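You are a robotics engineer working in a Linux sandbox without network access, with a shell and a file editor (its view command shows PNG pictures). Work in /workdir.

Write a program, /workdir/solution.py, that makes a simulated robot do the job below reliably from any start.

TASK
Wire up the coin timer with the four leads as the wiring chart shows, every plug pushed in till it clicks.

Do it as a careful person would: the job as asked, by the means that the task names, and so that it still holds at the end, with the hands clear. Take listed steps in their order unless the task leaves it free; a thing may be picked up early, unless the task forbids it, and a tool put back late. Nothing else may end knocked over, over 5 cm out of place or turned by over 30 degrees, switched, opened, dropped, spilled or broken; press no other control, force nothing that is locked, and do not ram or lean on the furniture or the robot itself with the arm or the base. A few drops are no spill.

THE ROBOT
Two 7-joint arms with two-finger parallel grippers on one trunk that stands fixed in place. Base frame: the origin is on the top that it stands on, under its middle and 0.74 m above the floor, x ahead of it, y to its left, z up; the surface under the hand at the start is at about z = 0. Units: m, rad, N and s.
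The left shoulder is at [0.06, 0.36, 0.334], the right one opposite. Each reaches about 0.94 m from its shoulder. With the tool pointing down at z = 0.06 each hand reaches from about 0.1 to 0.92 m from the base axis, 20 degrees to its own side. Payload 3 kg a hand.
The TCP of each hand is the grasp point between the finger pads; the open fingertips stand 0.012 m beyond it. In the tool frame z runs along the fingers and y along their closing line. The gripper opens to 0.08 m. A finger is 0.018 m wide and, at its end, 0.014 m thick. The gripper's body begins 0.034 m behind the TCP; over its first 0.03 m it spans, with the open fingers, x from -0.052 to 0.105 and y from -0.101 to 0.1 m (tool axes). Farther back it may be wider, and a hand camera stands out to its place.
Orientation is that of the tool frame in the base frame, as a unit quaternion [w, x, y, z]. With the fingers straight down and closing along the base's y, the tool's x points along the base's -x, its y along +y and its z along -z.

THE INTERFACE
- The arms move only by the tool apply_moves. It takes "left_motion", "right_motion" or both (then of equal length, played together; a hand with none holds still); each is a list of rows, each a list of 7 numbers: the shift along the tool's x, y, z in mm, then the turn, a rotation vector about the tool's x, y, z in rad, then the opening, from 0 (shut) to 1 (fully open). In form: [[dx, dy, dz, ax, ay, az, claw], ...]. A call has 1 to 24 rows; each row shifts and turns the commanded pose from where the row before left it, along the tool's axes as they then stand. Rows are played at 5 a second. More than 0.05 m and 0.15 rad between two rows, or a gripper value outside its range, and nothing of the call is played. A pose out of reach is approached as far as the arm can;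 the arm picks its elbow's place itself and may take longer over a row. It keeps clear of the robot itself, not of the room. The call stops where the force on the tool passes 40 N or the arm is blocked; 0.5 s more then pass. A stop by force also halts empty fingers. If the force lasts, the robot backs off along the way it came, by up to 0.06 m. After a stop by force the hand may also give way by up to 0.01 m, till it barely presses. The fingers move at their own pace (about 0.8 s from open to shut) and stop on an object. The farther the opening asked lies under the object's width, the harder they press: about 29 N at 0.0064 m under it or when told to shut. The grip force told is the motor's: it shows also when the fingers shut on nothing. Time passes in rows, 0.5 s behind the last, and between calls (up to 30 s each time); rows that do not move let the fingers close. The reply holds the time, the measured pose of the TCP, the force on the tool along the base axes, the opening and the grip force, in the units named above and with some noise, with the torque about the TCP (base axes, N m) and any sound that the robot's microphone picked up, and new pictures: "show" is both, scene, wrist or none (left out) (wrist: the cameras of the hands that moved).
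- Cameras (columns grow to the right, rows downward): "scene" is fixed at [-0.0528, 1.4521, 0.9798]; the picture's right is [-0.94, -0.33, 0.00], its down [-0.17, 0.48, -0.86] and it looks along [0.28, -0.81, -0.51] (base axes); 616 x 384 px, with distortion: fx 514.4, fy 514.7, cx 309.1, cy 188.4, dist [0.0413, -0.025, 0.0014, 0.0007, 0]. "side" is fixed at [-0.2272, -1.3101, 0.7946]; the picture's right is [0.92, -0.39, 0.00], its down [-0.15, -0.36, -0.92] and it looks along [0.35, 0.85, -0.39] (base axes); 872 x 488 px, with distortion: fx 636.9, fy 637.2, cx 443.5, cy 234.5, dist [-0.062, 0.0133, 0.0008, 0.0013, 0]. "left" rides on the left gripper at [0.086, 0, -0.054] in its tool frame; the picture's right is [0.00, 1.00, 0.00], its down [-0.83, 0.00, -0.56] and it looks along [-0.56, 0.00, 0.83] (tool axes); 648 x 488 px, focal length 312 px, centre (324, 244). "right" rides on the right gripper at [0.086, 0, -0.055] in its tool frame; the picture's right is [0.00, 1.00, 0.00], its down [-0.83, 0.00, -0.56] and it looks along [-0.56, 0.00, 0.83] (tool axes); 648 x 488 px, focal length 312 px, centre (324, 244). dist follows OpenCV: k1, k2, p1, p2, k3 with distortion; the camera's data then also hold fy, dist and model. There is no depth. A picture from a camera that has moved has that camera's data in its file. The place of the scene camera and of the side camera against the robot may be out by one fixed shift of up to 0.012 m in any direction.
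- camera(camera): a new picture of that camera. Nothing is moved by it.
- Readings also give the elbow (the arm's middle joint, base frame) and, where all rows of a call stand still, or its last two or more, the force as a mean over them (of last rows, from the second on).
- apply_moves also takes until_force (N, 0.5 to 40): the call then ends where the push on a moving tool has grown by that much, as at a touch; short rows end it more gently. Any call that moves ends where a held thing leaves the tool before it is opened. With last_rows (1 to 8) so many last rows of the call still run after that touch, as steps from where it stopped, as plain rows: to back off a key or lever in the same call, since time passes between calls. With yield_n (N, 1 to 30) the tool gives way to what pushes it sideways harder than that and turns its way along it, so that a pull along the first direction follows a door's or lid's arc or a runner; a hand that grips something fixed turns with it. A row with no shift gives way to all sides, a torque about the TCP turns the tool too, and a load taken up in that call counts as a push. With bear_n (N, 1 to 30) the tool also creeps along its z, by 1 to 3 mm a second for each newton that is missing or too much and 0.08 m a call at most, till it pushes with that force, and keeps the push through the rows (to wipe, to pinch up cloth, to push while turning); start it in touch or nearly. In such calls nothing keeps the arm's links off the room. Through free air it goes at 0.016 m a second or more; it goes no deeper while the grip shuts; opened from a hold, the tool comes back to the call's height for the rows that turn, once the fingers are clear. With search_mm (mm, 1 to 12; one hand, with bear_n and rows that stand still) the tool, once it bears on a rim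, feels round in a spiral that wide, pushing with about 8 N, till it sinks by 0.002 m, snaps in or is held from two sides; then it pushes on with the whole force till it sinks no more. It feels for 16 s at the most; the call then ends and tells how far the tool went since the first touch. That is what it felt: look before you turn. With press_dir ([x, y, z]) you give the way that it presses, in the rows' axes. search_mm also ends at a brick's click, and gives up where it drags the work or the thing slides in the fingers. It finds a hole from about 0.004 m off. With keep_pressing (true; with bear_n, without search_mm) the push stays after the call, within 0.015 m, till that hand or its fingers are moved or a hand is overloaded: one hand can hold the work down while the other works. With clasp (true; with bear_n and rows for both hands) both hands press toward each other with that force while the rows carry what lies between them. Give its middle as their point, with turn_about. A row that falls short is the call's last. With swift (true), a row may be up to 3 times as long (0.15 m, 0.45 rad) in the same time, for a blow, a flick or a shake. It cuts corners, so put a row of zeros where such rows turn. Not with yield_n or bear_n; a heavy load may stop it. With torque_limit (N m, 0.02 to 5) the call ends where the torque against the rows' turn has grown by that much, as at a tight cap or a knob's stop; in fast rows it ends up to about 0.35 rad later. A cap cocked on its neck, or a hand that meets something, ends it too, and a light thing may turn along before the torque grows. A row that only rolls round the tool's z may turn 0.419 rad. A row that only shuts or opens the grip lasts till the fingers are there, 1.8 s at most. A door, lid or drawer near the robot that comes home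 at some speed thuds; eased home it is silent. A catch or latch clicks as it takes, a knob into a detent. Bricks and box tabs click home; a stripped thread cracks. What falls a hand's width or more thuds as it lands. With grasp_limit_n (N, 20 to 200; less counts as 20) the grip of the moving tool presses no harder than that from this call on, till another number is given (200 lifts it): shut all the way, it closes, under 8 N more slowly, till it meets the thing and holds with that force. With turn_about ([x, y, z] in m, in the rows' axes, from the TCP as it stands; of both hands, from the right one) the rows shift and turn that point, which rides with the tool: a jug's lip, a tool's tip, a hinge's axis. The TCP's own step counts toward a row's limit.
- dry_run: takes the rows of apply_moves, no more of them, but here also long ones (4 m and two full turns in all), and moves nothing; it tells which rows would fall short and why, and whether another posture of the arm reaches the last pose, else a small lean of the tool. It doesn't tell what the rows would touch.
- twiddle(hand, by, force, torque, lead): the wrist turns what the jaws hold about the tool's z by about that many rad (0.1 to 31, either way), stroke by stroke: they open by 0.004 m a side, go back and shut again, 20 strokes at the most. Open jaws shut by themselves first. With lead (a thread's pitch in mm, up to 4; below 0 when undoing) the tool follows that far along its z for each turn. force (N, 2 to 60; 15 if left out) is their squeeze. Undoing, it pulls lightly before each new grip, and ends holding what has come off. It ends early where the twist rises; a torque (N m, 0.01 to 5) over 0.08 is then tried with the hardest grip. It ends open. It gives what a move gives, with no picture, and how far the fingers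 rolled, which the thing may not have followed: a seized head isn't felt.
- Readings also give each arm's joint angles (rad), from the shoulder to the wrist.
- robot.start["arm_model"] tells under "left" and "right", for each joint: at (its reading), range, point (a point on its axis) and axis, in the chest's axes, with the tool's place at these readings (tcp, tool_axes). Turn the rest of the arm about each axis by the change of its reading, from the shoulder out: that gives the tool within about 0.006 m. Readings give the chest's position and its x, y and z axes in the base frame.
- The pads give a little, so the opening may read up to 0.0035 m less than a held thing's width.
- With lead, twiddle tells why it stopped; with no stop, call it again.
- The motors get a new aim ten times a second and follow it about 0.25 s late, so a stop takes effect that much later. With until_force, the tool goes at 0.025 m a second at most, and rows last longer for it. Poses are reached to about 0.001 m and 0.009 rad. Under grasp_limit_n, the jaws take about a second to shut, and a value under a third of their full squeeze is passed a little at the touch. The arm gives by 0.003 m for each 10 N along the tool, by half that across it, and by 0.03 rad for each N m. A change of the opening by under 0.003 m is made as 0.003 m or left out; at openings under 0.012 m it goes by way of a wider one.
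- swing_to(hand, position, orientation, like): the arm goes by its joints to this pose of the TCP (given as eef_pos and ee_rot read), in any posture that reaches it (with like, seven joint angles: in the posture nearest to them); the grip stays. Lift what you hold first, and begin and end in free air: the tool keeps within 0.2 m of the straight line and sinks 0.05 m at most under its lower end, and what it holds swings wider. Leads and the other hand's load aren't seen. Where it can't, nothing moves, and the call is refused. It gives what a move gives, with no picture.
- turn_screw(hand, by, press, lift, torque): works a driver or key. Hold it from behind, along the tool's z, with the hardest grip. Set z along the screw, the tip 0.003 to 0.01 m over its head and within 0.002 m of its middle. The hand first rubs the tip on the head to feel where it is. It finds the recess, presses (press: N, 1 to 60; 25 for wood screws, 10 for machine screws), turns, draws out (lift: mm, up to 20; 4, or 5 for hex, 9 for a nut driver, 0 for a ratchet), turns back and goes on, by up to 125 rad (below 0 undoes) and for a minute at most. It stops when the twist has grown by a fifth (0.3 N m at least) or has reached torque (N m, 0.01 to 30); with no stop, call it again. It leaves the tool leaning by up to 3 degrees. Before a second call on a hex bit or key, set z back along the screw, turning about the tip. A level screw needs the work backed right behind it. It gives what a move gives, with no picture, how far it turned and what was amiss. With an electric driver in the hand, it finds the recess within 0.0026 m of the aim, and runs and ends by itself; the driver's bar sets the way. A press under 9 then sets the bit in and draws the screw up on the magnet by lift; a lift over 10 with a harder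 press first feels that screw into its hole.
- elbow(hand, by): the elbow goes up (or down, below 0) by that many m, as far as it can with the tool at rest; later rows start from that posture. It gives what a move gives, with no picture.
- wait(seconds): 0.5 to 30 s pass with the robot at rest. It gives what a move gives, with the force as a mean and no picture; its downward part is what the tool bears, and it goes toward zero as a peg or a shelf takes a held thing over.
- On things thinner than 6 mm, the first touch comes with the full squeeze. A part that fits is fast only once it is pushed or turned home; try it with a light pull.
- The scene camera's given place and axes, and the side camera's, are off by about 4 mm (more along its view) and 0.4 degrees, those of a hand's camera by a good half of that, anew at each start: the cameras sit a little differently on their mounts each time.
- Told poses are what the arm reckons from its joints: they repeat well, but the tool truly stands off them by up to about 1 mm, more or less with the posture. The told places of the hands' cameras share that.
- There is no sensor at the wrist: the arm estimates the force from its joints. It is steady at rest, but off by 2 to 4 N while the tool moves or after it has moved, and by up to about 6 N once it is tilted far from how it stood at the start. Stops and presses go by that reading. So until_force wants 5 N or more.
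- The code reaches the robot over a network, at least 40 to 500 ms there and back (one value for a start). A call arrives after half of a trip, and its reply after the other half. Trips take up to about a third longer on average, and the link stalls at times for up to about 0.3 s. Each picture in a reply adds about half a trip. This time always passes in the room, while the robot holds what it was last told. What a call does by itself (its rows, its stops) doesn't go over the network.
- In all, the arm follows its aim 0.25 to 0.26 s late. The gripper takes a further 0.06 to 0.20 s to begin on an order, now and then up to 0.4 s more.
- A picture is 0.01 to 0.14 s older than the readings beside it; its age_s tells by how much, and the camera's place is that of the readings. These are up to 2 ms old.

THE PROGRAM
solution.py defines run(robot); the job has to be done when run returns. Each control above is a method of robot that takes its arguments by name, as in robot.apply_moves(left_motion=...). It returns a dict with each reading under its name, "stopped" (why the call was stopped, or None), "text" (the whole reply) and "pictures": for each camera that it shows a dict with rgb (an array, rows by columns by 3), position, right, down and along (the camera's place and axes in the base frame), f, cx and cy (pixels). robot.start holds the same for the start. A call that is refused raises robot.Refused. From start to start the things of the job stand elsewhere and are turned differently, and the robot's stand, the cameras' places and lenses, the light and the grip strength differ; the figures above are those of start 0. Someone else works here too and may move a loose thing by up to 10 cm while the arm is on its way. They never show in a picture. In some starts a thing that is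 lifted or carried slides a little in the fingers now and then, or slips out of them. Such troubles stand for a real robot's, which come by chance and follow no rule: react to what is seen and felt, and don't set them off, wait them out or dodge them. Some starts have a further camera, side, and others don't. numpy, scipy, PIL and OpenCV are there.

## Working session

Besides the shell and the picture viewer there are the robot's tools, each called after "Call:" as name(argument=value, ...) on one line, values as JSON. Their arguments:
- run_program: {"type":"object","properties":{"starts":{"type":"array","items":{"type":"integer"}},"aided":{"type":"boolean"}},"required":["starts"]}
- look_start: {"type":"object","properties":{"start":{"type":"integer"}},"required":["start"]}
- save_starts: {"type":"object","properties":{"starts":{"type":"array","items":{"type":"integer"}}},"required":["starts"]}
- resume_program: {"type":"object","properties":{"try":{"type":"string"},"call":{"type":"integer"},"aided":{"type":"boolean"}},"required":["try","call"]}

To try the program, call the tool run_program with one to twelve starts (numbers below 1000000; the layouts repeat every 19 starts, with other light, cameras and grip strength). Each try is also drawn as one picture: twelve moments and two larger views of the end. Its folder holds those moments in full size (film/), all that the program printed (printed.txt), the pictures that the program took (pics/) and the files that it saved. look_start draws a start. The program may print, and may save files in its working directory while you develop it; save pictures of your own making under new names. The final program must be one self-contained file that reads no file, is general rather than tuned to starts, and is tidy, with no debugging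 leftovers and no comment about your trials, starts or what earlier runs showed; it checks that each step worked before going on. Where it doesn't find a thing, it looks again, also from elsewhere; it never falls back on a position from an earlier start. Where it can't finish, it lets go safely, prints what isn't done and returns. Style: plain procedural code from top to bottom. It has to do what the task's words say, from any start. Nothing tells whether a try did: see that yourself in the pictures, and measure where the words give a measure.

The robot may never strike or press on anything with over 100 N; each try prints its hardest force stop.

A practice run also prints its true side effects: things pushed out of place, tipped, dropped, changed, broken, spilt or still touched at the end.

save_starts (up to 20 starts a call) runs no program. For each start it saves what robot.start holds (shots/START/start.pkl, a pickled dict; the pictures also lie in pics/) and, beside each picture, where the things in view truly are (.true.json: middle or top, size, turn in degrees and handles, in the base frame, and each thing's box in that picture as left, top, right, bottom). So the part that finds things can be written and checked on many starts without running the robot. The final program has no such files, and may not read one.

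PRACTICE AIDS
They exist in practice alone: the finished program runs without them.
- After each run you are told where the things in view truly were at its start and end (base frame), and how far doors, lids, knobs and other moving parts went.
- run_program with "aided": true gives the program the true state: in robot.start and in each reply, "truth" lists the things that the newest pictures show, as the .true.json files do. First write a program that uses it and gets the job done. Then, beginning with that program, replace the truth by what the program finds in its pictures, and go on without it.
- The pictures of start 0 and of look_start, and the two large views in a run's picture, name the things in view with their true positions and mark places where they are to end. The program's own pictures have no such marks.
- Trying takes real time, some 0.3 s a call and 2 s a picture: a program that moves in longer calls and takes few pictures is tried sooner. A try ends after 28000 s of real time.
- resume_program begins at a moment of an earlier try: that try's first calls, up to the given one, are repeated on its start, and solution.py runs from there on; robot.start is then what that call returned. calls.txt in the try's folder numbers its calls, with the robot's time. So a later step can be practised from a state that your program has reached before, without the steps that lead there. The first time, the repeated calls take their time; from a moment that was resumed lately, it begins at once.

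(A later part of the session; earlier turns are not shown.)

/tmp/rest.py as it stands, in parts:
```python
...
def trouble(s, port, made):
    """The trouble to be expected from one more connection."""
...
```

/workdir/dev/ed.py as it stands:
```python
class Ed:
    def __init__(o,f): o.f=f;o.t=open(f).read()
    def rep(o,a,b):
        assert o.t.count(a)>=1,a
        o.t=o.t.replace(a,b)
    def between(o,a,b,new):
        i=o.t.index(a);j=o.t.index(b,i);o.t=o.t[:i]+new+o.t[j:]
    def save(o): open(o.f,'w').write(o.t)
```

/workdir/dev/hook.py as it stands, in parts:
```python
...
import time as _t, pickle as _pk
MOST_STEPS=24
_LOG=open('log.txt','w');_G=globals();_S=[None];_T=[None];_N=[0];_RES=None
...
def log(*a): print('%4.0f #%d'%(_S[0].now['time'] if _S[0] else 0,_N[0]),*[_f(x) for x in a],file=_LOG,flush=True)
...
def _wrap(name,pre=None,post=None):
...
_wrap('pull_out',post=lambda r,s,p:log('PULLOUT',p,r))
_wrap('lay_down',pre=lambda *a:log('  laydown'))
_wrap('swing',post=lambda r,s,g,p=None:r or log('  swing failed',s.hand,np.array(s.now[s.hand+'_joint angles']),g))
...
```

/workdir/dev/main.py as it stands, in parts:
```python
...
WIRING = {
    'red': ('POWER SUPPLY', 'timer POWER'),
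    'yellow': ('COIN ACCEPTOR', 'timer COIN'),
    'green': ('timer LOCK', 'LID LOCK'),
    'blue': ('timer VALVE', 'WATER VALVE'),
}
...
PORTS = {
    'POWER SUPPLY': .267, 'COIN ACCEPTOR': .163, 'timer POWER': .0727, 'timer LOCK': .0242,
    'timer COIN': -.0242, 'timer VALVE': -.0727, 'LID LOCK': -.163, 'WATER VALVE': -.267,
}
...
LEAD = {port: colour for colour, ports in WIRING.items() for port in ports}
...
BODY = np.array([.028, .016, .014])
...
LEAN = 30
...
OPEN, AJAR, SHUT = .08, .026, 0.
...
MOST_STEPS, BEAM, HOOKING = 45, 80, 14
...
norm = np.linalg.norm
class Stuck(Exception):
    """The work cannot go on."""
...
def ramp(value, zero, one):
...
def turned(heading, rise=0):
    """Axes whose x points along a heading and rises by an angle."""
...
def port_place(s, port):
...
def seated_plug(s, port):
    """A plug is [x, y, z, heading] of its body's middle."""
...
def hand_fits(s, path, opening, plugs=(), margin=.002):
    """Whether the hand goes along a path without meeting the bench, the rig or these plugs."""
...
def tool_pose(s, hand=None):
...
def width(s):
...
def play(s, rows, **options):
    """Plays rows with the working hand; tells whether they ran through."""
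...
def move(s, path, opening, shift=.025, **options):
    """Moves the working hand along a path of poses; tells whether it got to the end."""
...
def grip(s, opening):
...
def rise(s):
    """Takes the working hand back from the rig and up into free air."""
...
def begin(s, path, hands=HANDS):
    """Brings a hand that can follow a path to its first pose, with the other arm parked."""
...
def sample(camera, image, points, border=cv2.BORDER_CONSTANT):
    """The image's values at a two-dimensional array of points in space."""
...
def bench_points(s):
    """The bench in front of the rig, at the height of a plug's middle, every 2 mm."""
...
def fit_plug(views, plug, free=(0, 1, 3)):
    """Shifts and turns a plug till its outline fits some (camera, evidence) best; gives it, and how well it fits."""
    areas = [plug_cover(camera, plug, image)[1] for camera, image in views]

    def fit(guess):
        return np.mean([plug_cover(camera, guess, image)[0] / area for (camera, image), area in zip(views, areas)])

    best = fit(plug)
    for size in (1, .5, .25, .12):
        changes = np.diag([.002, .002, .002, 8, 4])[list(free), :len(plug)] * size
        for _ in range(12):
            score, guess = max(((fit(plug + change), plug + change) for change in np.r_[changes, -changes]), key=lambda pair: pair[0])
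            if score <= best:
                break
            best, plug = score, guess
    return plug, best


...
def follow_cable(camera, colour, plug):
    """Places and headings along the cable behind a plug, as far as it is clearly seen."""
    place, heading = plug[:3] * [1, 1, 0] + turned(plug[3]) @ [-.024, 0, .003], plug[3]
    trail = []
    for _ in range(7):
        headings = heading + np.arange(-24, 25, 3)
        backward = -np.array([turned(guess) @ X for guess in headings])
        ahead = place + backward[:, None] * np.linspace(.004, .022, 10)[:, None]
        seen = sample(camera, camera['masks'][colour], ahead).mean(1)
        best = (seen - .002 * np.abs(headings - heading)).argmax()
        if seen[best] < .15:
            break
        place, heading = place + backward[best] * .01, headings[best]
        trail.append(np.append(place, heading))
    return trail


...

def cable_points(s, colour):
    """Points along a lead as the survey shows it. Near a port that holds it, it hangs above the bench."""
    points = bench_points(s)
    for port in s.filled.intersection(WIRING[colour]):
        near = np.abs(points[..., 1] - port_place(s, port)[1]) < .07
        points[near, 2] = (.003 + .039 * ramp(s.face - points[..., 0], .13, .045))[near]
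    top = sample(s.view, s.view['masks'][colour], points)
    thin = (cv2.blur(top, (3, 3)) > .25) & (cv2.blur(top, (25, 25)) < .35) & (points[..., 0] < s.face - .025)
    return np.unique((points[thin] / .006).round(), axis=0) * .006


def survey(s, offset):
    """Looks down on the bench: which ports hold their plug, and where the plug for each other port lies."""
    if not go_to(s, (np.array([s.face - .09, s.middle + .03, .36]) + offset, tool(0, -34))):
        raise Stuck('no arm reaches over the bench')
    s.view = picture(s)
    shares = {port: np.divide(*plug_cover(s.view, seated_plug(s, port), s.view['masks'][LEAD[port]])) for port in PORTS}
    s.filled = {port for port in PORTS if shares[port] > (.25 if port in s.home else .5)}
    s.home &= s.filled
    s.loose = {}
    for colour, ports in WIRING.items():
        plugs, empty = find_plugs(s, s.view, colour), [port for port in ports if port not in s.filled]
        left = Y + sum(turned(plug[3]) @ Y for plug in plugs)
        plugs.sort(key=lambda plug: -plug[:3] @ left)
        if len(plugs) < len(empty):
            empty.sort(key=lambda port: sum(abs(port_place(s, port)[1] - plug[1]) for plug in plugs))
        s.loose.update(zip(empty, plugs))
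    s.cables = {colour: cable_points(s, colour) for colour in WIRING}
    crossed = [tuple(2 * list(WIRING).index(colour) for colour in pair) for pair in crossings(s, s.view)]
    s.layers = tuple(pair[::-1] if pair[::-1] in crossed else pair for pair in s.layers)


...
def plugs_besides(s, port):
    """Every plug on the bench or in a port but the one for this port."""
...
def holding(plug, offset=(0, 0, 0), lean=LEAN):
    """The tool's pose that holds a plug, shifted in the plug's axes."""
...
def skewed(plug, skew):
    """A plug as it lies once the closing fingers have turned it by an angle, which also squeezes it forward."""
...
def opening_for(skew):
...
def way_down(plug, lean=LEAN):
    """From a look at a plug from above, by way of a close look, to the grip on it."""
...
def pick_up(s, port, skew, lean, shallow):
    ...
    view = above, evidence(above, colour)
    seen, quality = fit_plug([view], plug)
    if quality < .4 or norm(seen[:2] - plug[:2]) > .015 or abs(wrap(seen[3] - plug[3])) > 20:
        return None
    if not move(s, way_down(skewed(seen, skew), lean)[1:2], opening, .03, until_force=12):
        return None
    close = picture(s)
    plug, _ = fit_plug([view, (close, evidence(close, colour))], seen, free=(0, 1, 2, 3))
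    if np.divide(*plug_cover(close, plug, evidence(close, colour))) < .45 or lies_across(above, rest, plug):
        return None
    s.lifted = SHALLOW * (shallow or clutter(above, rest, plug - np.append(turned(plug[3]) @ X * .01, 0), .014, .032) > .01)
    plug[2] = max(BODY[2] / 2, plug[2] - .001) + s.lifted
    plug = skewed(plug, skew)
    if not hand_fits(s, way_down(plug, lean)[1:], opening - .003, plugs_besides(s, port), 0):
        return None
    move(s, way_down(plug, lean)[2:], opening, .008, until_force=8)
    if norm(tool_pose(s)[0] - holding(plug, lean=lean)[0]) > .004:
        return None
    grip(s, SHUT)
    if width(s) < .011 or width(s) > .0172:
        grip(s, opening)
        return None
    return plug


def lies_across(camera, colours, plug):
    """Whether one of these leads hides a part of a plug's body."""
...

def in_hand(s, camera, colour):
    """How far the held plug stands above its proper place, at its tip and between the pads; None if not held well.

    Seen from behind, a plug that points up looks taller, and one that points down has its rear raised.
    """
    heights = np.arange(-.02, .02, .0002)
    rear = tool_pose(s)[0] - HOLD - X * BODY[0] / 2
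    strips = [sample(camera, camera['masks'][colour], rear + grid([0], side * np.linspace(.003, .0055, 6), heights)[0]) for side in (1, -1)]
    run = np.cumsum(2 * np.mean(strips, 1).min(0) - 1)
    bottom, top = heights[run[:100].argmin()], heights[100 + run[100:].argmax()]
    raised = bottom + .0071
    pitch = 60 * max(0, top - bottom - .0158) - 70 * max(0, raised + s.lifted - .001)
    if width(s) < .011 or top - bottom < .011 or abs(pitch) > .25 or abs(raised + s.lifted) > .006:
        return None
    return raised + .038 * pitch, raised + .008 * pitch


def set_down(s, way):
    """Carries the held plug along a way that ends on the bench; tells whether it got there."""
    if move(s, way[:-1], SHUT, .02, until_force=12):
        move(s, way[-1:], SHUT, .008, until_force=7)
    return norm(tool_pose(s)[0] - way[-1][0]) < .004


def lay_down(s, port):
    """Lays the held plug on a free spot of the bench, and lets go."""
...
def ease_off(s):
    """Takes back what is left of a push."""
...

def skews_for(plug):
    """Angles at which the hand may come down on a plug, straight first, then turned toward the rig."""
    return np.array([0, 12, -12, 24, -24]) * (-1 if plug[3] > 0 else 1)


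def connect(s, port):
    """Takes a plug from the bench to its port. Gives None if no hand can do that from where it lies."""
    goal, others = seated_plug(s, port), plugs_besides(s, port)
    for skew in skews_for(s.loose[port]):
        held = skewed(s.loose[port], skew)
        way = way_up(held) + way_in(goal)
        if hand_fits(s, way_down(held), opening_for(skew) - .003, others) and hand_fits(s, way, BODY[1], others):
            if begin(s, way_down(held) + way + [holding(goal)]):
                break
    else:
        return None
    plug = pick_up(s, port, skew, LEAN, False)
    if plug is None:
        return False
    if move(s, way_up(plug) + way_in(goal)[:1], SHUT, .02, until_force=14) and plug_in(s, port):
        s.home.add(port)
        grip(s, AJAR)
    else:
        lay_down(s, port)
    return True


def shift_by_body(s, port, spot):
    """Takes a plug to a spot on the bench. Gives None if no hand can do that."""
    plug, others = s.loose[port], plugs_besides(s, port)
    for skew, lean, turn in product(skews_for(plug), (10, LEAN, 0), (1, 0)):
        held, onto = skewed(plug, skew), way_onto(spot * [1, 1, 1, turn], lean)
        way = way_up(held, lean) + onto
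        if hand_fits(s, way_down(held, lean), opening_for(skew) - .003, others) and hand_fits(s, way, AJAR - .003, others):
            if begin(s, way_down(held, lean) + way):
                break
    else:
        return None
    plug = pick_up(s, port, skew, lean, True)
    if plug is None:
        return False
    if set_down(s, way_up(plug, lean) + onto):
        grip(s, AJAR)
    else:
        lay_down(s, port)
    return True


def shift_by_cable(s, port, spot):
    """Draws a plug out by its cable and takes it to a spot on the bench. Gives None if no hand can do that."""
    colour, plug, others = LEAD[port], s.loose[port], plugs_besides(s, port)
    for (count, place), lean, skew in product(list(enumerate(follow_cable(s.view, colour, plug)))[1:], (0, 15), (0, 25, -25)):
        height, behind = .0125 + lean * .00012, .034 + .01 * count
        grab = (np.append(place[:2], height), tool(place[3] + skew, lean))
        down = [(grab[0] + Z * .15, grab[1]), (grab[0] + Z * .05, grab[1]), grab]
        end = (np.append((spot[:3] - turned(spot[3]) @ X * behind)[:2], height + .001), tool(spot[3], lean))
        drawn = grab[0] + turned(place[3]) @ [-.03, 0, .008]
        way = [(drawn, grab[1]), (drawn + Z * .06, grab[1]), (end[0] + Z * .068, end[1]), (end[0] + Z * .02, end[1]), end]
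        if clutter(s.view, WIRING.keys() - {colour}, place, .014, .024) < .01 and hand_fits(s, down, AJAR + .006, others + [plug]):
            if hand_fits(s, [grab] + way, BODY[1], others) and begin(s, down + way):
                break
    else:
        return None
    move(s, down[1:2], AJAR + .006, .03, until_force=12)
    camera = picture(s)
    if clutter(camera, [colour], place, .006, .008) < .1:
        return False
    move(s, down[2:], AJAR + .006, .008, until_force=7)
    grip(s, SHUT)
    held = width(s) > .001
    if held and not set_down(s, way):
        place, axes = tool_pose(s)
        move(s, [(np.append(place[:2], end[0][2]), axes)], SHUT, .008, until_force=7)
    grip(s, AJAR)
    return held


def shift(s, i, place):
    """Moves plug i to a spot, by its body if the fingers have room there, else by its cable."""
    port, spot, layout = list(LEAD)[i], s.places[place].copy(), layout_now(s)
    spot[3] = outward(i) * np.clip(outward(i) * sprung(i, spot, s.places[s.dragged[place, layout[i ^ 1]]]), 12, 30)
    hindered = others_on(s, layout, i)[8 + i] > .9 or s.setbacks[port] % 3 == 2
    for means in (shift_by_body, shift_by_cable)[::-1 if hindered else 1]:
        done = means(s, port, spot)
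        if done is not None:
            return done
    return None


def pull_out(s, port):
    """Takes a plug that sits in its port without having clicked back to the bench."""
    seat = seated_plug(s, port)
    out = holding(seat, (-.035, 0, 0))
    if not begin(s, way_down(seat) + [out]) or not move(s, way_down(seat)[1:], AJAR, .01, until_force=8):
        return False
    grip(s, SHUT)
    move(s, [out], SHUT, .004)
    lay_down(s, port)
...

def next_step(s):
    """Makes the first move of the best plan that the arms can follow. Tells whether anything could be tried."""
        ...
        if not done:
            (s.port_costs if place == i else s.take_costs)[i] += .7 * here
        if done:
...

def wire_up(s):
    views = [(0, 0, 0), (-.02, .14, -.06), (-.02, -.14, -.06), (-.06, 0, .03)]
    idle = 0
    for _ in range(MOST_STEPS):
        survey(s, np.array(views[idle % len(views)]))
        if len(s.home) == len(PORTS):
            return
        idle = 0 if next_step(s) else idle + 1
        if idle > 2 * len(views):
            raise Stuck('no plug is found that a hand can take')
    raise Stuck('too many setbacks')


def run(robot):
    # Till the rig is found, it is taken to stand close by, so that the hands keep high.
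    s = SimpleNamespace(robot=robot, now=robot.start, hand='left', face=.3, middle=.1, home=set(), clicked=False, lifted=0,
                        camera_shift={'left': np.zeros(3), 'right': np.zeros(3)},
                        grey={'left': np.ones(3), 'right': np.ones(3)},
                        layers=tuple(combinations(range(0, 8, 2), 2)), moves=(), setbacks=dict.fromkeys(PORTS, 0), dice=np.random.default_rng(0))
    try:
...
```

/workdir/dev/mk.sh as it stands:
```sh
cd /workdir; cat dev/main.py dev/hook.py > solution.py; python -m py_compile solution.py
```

```bash
cd /workdir/dev; python - <<'E'
from ed import Ed
e=Ed('main.py')
e.rep("    for _ in range(7):\n        headings","    for _ in range(12):\n        headings")
e.between('def cable_points','def survey','''def cable_points(s, camera, colour):
    """Points along a lead as a picture from above shows it. Near a port that holds it, it hangs above the bench."""
    points = bench_points(s)
    for port in s.filled.intersection(WIRING[colour]):
        near = np.abs(points[..., 1] - port_place(s, port)[1]) < .07
        points[near, 2] = (.003 + .039 * ramp(s.face - points[..., 0], .13, .045))[near]
    top = sample(camera, camera['masks'][colour], points)
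    thin = (cv2.blur(top, (3, 3)) > .25) & (cv2.blur(top, (25, 25)) < .35) & (points[..., 0] < s.face - .025)
    return np.unique((points[thin] / .006).round(), axis=0) * .006


''')
e.rep("cable_points(s, colour) for colour in WIRING}","cable_points(s, s.view, colour) for colour in WIRING}")
e.rep('''< .45 or lies_across(above, rest, plug):
        return None
''','''< .45 or lies_across(above, rest, plug):
        return None
    if hangs_between([cable_points(s, above, other) for other in rest], skewed(plug, skew), opening):
        return None
''')
e.rep('''    if norm(tool_pose(s)[0] - holding(plug, lean=lean)[0]) > .004:
        return None
    grip(s, SHUT)
    if width(s) < .011 or width(s) > .0172:''','''    if norm(tool_pose(s)[0] - holding(plug, lean=lean)[0]) > (.0065 if shallow else .004):
        return None
    grip(s, SHUT)
    if not .011 < width(s) < BODY[1]:''')
e.rep('''def in_hand(''','''def hangs_between(cables, plug, opening):
    """Whether one of these cables hangs where the fingers would close on it together with a plug."""
    points = np.concatenate(cables)
    ahead, aside, _ = ((points[points[:, 2] > .01] - plug[:3]) @ turned(plug[3])).T
    return ((np.abs(ahead + .006) < .022) & (np.abs(aside) < opening / 2 + .002)).sum() > 1


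def in_hand(''')
e.rep("    return norm(tool_pose(s)[0] - way[-1][0]) < .004","    return norm(tool_pose(s)[0] - way[-1][0]) < .01")
e.between('def skews_for','def connect','''def in_turn(s, port, ways):
    """Ways to take a plug: in their order, or at random once it has given trouble."""
    ways = list(ways)
    if s.setbacks[port] > 1:
        s.dice.shuffle(ways)
    return ways


def skews_for(plug):
    """Angles at which the hand may come down on a plug, straight first, then turned toward the rig."""
    return np.array([0, 12, -12, 24, -24]) * (-1 if plug[3] > 0 else 1)


def can_grip(s, port, skew, lean):
    """Whether the hand has room to come down on a plug at this angle."""
    held, opening = skewed(s.loose[port], skew), opening_for(skew)
    return (not hangs_between([s.cables[colour] for colour in WIRING if colour != LEAD[port]], held, opening - .006)
            and hand_fits(s, way_down(held, lean), opening - .003, plugs_besides(s, port)))


''')
e.rep("    for skew in skews_for(s.loose[port]):","    for skew in in_turn(s, port, skews_for(s.loose[port])):")
e.rep("if hand_fits(s, way_down(held), opening_for(skew) - .003, others) and","if can_grip(s, port, skew, LEAN) and")
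e.rep("in product(skews_for(plug), (10, LEAN, 0), (1, 0)):","in in_turn(s, port, product(skews_for(plug), (10, LEAN, 0), (1, 0))):")
e.rep("if hand_fits(s, way_down(held, lean), opening_for(skew) - .003, others) and","if can_grip(s, port, skew, lean) and")
e.rep('''    for (count, place), lean, skew in product(list(enumerate(follow_cable(s.view, colour, plug)))[1:], (0, 15), (0, 25, -25)):
''','''    holds = list(enumerate(follow_cable(s.view, colour, plug)))[1:]
    for (count, place), lean, skew in in_turn(s, port, product(holds, (0, 15), (0, 25, -25))):
''')
e.rep("s.setbacks[port] % 3 == 2","s.setbacks[port] % 2 == 1")
e.between('def pull_out','def next_step','''def grip_seated(s, port, way):
    """Grips a plug that sits in its port, with a hand that can go on along a way."""
    down = way_down(seated_plug(s, port))
    rise(s)
    if not begin(s, down + way) or not move(s, down[1:], AJAR, .012, until_force=8):
        return False
    grip(s, SHUT)
    return True


def pull_out(s, port):
    """Takes a plug that sits in its port without having clicked back to the bench."""
    out = [holding(seated_plug(s, port), (-.035, 0, 0))]
    gripped = grip_seated(s, port, out)
    if gripped:
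        move(s, out, SHUT, .004)
        lay_down(s, port)
    return gripped


def press_home(s, port):
    """Presses a plug home once more, since a tug on its lead may have drawn it out a little without a sound."""
    if grip_seated(s, port, []):
        if width(s) > .011:
            play(s, [[0] * 7] * 5, bear_n=20, press_dir=(tool_pose(s)[1].T @ X).tolist())
            ease_off(s)
        grip(s, AJAR)


''')
e.rep("[i] += .7 * here","[i] += max(.7, 1.2 * s.setbacks[port]) * here")
e.between('def wire_up','def run','''def wire_up(s):
    views = [(0, 0, 0), (-.02, .14, -.06), (-.02, -.14, -.06), (-.06, 0, .03)]
    idle, pressed = 0, False
    for _ in range(MOST_STEPS):
        survey(s, np.array(views[idle % len(views)]))
        if len(s.home) < len(PORTS):
            idle, pressed = 0 if next_step(s) else idle + 1, False
        elif pressed:
            return
        else:
            for port in PORTS:
                press_home(s, port)
            pressed = True
        if idle > 2 * len(views):
            raise Stuck('no plug is found that a hand can take')
    raise Stuck('too many setbacks')


''')
e.save()
e=Ed('hook.py')
e.rep("_wrap('lay_down'","_wrap('grip_seated',post=lambda r,s,p,w:r or log('SEATED grip failed',p))\n_wrap('hangs_between',post=lambda r,c,p,o:r and o>.0255 and log('  hangs',p))\n_wrap('lay_down'")
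e.rep("MOST_STEPS=24","MOST_STEPS=26")
e.save()
E
export OMP_NUM_THREADS=1; timeout 300 python p2.py 6 3 | cut -c1-300; cd ..; sh dev/mk.sh
```

```text
6 n9 bR:l bL:l gR:r> gL:r-12 rL:r yL(150,50):l> rRNO yR:l rRNO yL:r rR:r hops 59 12s
3 n12 rL:r bR:r yL(175,50):r bL:r rR(100,113):r gR(125,-50):r gL:r gR(50,-162):r gR:r yR:r rR:r yL:r hops 52 15s
```

Call:
run_program(starts=[19,21,22,24,25,27,31,36], aided=true)

```text
start 19: the program ran to its end; ended at 942 s after 415 calls; force stops 0; side effects: none; picture: runs/019_start19/film.png
truly, at the start (base frame, m): green lead middle [0.263, 0.317, 0.003]; green plug middle [0.362, 0.394, 0.007], turned -81.0 degrees; green plug middle [0.382, 0.275, 0.007], turned -81.0 degrees; red lead middle [0.283, 0.088, 0.003]; red plug middle [0.398, 0.135, 0.007], turned -97.0 degrees; red plug middle [0.384, 0.015, 0.007], turned -97.0 degrees; blue lead middle [0.28, -0.008, 0.004]; blue plug middle [0.375, 0.071, 0.007], turned -79.0 degrees; blue plug middle [0.398, -0.047, 0.007], turned -79.0 degrees; yellow lead middle [0.26, -0.194, 0.003]; yellow plug middle [0.361, -0.12, 0.007], turned -83.0 degrees; yellow plug middle [0.377, -0.239, 0.007], turned -83.0 degrees; wiring chart middle [0.641, 0.073, 0.163], turned -87.0 degrees; desk bell middle [0.89, -0.06, 0.031], turned -90.0 degrees
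truly, at the end (base frame, m): green lead middle [0.325, 0.021, 0.021]; green plug middle [0.428, 0.114, 0.042], turned -91.0 degrees; green plug middle [0.428, -0.072, 0.042], turned -90.0 degrees; red lead middle [0.326, 0.261, 0.02]; red plug middle [0.426, 0.355, 0.042], turned -92.0 degrees; red plug middle [0.426, 0.163, 0.042], turned -92.0 degrees; blue lead middle [0.326, -0.078, 0.02]; blue plug middle [0.426, 0.018, 0.042], turned -90.0 degrees; blue plug middle [0.426, -0.175, 0.042], turned -89.0 degrees; yellow lead middle [0.325, 0.16, 0.022]; yellow plug middle [0.428, 0.252, 0.042], turned -91.0 degrees; yellow plug middle [0.428, 0.066, 0.042], turned -90.0 degrees; wiring chart middle [0.641, 0.073, 0.163], turned -87.0 degrees
All four leads are plugged in.

start 21: the program ran to its end; ended at 990 s after 406 calls; force stops 0; side effects: none; picture: runs/019_start21/film.png
truly, at the start (base frame, m): green lead middle [0.281, 0.363, 0.003]; green plug middle [0.377, 0.444, 0.007], turned -79.0 degrees; green plug middle [0.401, 0.326, 0.007], turned -79.0 degrees; red lead middle [0.219, 0.161, 0.004]; red plug middle [0.327, 0.208, 0.007], turned -98.0 degrees; red plug middle [0.326, 0.086, 0.007], turned -101.0 degrees; blue lead middle [0.26, 0.06, 0.003]; blue plug middle [0.345, 0.154, 0.007], turned -72.0 degrees; blue plug middle [0.38, 0.039, 0.007], turned -72.0 degrees; yellow lead middle [0.287, -0.085, 0.003]; yellow plug middle [0.404, -0.038, 0.007], turned -97.0 degrees; yellow plug middle [0.39, -0.157, 0.007], turned -97.0 degrees; wiring chart middle [0.615, 0.005, 0.163], turned -90.0 degrees; tall bamboo middle [0.365, -0.33, 0.099], turned -55.0 degrees
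truly, at the end (base frame, m): green lead middle [0.321, -0.074, 0.012]; green plug middle [0.428, -0.072, 0.042], turned -90.0 degrees; green plug middle [0.259, 0.016, 0.007], turned 49.0 degrees; red lead middle [0.296, 0.158, 0.01]; red plug middle [0.343, 0.262, 0.007], turned -51.0 degrees; red plug middle [0.426, 0.162, 0.042], turned -90.0 degrees; blue lead middle [0.273, 0.031, 0.01]; blue plug middle [0.338, 0.004, 0.009], turned -106.0 degrees; blue plug middle [0.255, 0.163, 0.007], turned 27.0 degrees; yellow lead middle [0.308, 0.189, 0.024]; yellow plug middle [0.428, 0.252, 0.042], turned -90.0 degrees; yellow plug middle [0.389, 0.139, 0.015], turned -110.0 degrees; wiring chart middle [0.615, 0.005, 0.163], turned -90.0 degrees; tall bamboo middle [0.365, -0.33, 0.099], turned -55.0 degrees; purple kale rosette middle [0.29, -0.345, 0.044], turned -90.0 degrees; chestnut jelly bar middle [0.29, 0.74, 0.012], turned -95.0 degrees
Stopped: too many setbacks. Not plugged in: POWER SUPPLY, WATER VALVE, timer COIN, timer LOCK, timer VALVE.

start 22: the program ran to its end; ended at 1106 s after 443 calls; force stops 1, the hardest at 47 N; side effects: none; picture: runs/019_start22/film.png
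truly, at the start (base frame, m): green lead middle [0.259, 0.208, 0.003]; green plug middle [0.351, 0.292, 0.007], turned -76.0 degrees; green plug middle [0.382, 0.176, 0.007], turned -77.0 degrees; red lead middle [0.229, 0.168, 0.004]; red plug middle [0.337, 0.231, 0.007], turned -89.0 degrees; red plug middle [0.339, 0.111, 0.007], turned -89.0 degrees; blue lead middle [0.285, -0.011, 0.003]; blue plug middle [0.377, 0.072, 0.007], turned -80.0 degrees; blue plug middle [0.405, -0.046, 0.007], turned -77.0 degrees; yellow lead middle [0.256, -0.016, 0.004]; yellow plug middle [0.377, 0.0, 0.007], turned -115.0 degrees; yellow plug middle [0.339, -0.117, 0.007], turned -113.0 degrees; wiring chart middle [0.641, 0.117, 0.163], turned -89.0 degrees
truly, at the end (base frame, m): green lead middle [0.329, 0.041, 0.029]; green plug middle [0.426, 0.113, 0.042], turned -88.0 degrees; green plug middle [0.428, -0.072, 0.042], turned -91.0 degrees; red lead middle [0.326, 0.258, 0.02]; red plug middle [0.426, 0.355, 0.042], turned -89.0 degrees; red plug middle [0.426, 0.162, 0.042], turned -91.0 degrees; blue lead middle [0.296, -0.092, 0.021]; blue plug middle [0.368, 0.006, 0.01], turned -67.0 degrees; blue plug middle [0.423, -0.174, 0.042], turned -92.0 degrees; yellow lead middle [0.333, 0.116, 0.026]; yellow plug middle [0.421, 0.247, 0.043], turned -75.0 degrees; yellow plug middle [0.427, 0.065, 0.043], turned -88.0 degrees; wiring chart middle [0.641, 0.117, 0.163], turned -89.0 degrees; tall bamboo middle [0.365, -0.33, 0.099], turned -55.0 degrees; purple kale rosette middle [0.29, -0.345, 0.044], turned -90.0 degrees; chestnut jelly bar middle [0.29, 0.74, 0.012], turned -95.0 degrees
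Stopped: too many setbacks. Not plugged in: timer VALVE.

start 24: the program ran to its end; ended at 947 s after 411 calls; force stops 0; side effects: none; picture: runs/019_start24/film.png
truly, at the start (base frame, m): green lead middle [0.236, 0.408, 0.004]; green plug middle [0.339, 0.48, 0.007], turned -84.0 degrees; green plug middle [0.352, 0.361, 0.007], turned -82.0 degrees; red lead middle [0.27, 0.309, 0.004]; red plug middle [0.393, 0.317, 0.007], turned -116.0 degrees; red plug middle [0.343, 0.207, 0.007], turned -116.0 degrees; blue lead middle [0.288, 0.232, 0.003]; blue plug middle [0.412, 0.224, 0.007], turned -123.0 degrees; blue plug middle [0.347, 0.123, 0.007], turned -123.0 degrees; yellow lead middle [0.265, -0.077, 0.003]; yellow plug middle [0.311, 0.04, 0.007], turned -50.0 degrees; yellow plug middle [0.388, -0.052, 0.007], turned -50.0 degrees; wiring chart middle [0.629, 0.153, 0.163], turned -89.0 degrees; desk bell middle [0.89, -0.01, 0.031], turned -90.0 degrees
truly, at the end (base frame, m): green lead middle [0.212, 0.259, 0.004]; green plug middle [0.322, 0.401, 0.007], turned -47.0 degrees; green plug middle [0.268, 0.103, 0.007], turned -132.0 degrees; red lead middle [0.307, 0.223, 0.014]; red plug middle [0.391, 0.292, 0.007], turned -79.0 degrees; red plug middle [0.426, 0.212, 0.042], turned -90.0 degrees; blue lead middle [0.327, -0.019, 0.021]; blue plug middle [0.426, 0.068, 0.042], turned -91.0 degrees; blue plug middle [0.426, -0.125, 0.042], turned -92.0 degrees; yellow lead middle [0.23, 0.116, 0.004]; yellow plug middle [0.36, 0.114, 0.008], turned -122.0 degrees; yellow plug middle [0.251, -0.032, 0.007], turned -148.0 degrees; wiring chart middle [0.629, 0.153, 0.163], turned -89.0 degrees; chestnut jelly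 bar middle [0.29, 0.79, 0.012], turned -95.0 degrees
Stopped: too many setbacks. Not plugged in: COIN ACCEPTOR, LID LOCK, POWER SUPPLY, timer COIN, timer LOCK.

start 25: the program ran to its end; ended at 953 s after 408 calls; force stops 0; side effects: none; picture: runs/019_start25/film.png
truly, at the start (base frame, m): green lead middle [0.305, 0.389, 0.003]; green plug middle [0.422, 0.435, 0.007], turned -97.0 degrees; green plug middle [0.407, 0.316, 0.007], turned -97.0 degrees; red lead middle [0.294, 0.191, 0.003]; red plug middle [0.387, 0.274, 0.007], turned -77.0 degrees; red plug middle [0.413, 0.157, 0.007], turned -77.0 degrees; blue lead middle [0.237, 0.071, 0.003]; blue plug middle [0.36, 0.089, 0.007], turned -111.0 degrees; blue plug middle [0.318, -0.023, 0.007], turned -111.0 degrees; yellow lead middle [0.146, -0.181, 0.003]; yellow plug middle [0.233, -0.09, 0.007], turned -72.0 degrees; yellow plug middle [0.27, -0.204, 0.007], turned -72.0 degrees; wiring chart middle [0.632, 0.175, 0.163], turned -94.0 degrees; desk bell middle [0.89, -0.06, 0.031], turned -90.0 degrees
truly, at the end (base frame, m): green lead middle [0.325, 0.022, 0.021]; green plug middle [0.428, 0.114, 0.042], turned -90.0 degrees; green plug middle [0.428, -0.072, 0.042], turned -90.0 degrees; red lead middle [0.326, 0.259, 0.02]; red plug middle [0.426, 0.355, 0.042], turned -91.0 degrees; red plug middle [0.426, 0.162, 0.042], turned -90.0 degrees; blue lead middle [0.329, -0.084, 0.022]; blue plug middle [0.426, 0.018, 0.042], turned -89.0 degrees; blue plug middle [0.426, -0.175, 0.042], turned -89.0 degrees; yellow lead middle [0.325, 0.159, 0.022]; yellow plug middle [0.428, 0.252, 0.042], turned -90.0 degrees; yellow plug middle [0.428, 0.066, 0.042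], turned -90.0 degrees; wiring chart middle [0.632, 0.175, 0.163], turned -94.0 degrees; chestnut jelly bar middle [0.29, 0.74, 0.012], turned -95.0 degrees
All four leads are plugged in.

start 27: the program ran to its end; ended at 1148 s after 509 calls; force stops 1, the hardest at 40 N; side effects: none; picture: runs/019_start27/film.png
truly, at the start (base frame, m): green lead middle [0.279, 0.432, 0.003]; green plug middle [0.385, 0.5, 0.007], turned -86.0 degrees; green plug middle [0.394, 0.38, 0.007], turned -86.0 degrees; red lead middle [0.283, 0.183, 0.004]; red plug middle [0.392, 0.223, 0.007], turned -93.0 degrees; red plug middle [0.387, 0.103, 0.007], turned -93.0 degrees; blue lead middle [0.281, 0.07, 0.003]; blue plug middle [0.385, 0.139, 0.007], turned -85.0 degrees; blue plug middle [0.394, 0.019, 0.007], turned -85.0 degrees; yellow lead middle [0.187, 0.046, 0.003]; yellow plug middle [0.294, 0.112, 0.007], turned -88.0 degrees; yellow plug middle [0.301, -0.008, 0.007], turned -87.0 degrees; wiring chart middle [0.637, 0.134, 0.163], turned -92.0 degrees; tall bamboo middle [0.365, -0.23, 0.099], turned -55.0 degrees
truly, at the end (base frame, m): green lead middle [0.303, 0.165, 0.012]; green plug middle [0.428, 0.214, 0.042], turned -90.0 degrees; green plug middle [0.389, 0.066, 0.007], turned -111.0 degrees; red lead middle [0.234, 0.094, 0.005]; red plug middle [0.346, 0.196, 0.007], turned -53.0 degrees; red plug middle [0.327, 0.016, 0.007], turned -78.0 degrees; blue lead middle [0.287, -0.009, 0.013]; blue plug middle [0.341, 0.117, 0.008], turned -57.0 degrees; blue plug middle [0.426, -0.075, 0.042], turned -90.0 degrees; yellow lead middle [0.225, -0.009, 0.004]; yellow plug middle [0.325, 0.046, 0.007], turned -83.0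 degrees; yellow plug middle [0.342, -0.015, 0.007], turned -78.0 degrees; tall bamboo middle [0.365, -0.23, 0.099], turned -55.0 degrees; purple kale rosette middle [0.29, -0.245, 0.044], turned -90.0 degrees; short bamboo middle [0.365, -0.285, 0.069], turned -140.0 degrees; bamboo stand middle [0.33, -0.285, 0.014], turned -90.0 degrees
Stopped: too many setbacks. Not plugged in: COIN ACCEPTOR, LID LOCK, POWER SUPPLY, timer COIN, timer POWER, timer VALVE.

start 31: the program ran to its end; ended at 983 s after 455 calls; force stops 0; side effects: none; picture: runs/019_start31/film.png
truly, at the start (base frame, m): green lead middle [0.268, 0.354, 0.003]; green plug middle [0.321, 0.469, 0.007], turned -53.0 degrees; green plug middle [0.393, 0.373, 0.007], turned -53.0 degrees; red lead middle [0.248, 0.146, 0.003]; red plug middle [0.367, 0.182, 0.007], turned -102.0 degrees; red plug middle [0.342, 0.065, 0.007], turned -105.0 degrees; blue lead middle [0.262, 0.076, 0.004]; blue plug middle [0.381, 0.114, 0.007], turned -101.0 degrees; blue plug middle [0.357, -0.003, 0.007], turned -101.0 degrees; yellow lead middle [0.169, -0.13, 0.003]; yellow plug middle [0.269, -0.054, 0.007], turned -81.0 degrees; yellow plug middle [0.288, -0.172, 0.007], turned -81.0 degrees; wiring chart middle [0.639, 0.099, 0.163], turned -88.0 degrees; tall bamboo middle [0.365, -0.28, 0.099], turned -55.0 degrees
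truly, at the end (base frame, m): green lead middle [0.441, -0.389, 0.026]; green plug middle [0.429, -0.462, 0.012], turned 26.0 degrees; green plug middle [0.439, -0.513, 0.012], turned -37.0 degrees; red lead middle [0.326, 0.307, 0.018]; red plug middle [0.426, 0.405, 0.042], turned -89.0 degrees; red plug middle [0.426, 0.212, 0.041], turned -90.0 degrees; blue lead middle [0.326, -0.028, 0.021]; blue plug middle [0.426, 0.068, 0.042], turned -90.0 degrees; blue plug middle [0.426, -0.125, 0.042], turned -90.0 degrees; yellow lead middle [0.23, 0.125, 0.003]; yellow plug middle [0.315, 0.229, 0.017], turned -43.0 degrees; yellow plug middle [0.346, 0.103, 0.007], turned -75.0 degrees; wiring chart middle [0.639, 0.099, 0.163], turned -88.0 degrees; tall bamboo middle [0.365, -0.28, 0.099], turned -55.0 degrees; purple kale rosette middle [0.29, -0.295, 0.044], turned -90.0 degrees
Stopped: too many setbacks. Not plugged in: COIN ACCEPTOR, timer COIN, timer LOCK.

start 36: the program ran to its end; ended at 1046 s after 496 calls; force stops 0; side effects: none; picture: runs/019_start36/film.png
truly, at the start (base frame, m): green lead middle [0.141, 0.167, 0.004]; green plug middle [0.232, 0.251, 0.007], turned -75.0 degrees; green plug middle [0.264, 0.135, 0.007], turned -78.0 degrees; red lead middle [0.222, 0.106, 0.004]; red plug middle [0.337, 0.182, 0.007], turned -80.0 degrees; red plug middle [0.321, 0.062, 0.007], turned -76.0 degrees; blue lead middle [0.19, 0.006, 0.004]; blue plug middle [0.313, -0.006, 0.007], turned -126.0 degrees; blue plug middle [0.246, -0.106, 0.007], turned -126.0 degrees; yellow lead middle [0.181, -0.18, 0.003]; yellow plug middle [0.306, -0.199, 0.007], turned -127.0 degrees; yellow plug middle [0.234, -0.295, 0.007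], turned -127.0 degrees; wiring chart middle [0.595, 0.106, 0.163], turned -89.0 degrees; tall bamboo middle [0.315, -0.38, 0.099], turned -55.0 degrees; desk bell middle [0.84, -0.11, 0.031], turned -90.0 degrees
truly, at the end (base frame, m): green lead middle [0.263, -0.033, 0.014]; green plug middle [0.378, 0.064, 0.042], turned -90.0 degrees; green plug middle [0.34, -0.173, 0.007], turned -119.0 degrees; red lead middle [0.277, 0.199, 0.021]; red plug middle [0.376, 0.305, 0.042], turned -89.0 degrees; red plug middle [0.376, 0.112, 0.042], turned -90.0 degrees; blue lead middle [0.277, -0.124, 0.02]; blue plug middle [0.376, -0.032, 0.042], turned -90.0 degrees; blue plug middle [0.376, -0.225, 0.042], turned -90.0 degrees; yellow lead middle [0.276, 0.108, 0.021]; yellow plug middle [0.378, 0.202, 0.043], turned -89.0 degrees; yellow plug middle [0.378, 0.016, 0.042], turned -90.0 degrees; tall bamboo middle [0.315, -0.38, 0.099], turned -55.0 degrees; purple kale rosette middle [0.24, -0.395, 0.044], turned -90.0 degrees; pine sprig middle [0.318, -0.814, 0.07], turned -90.0 degrees; short bamboo middle [0.315, -0.435, 0.069], turned -140.0 degrees
Stopped: too many setbacks. Not plugged in: LID LOCK.
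```

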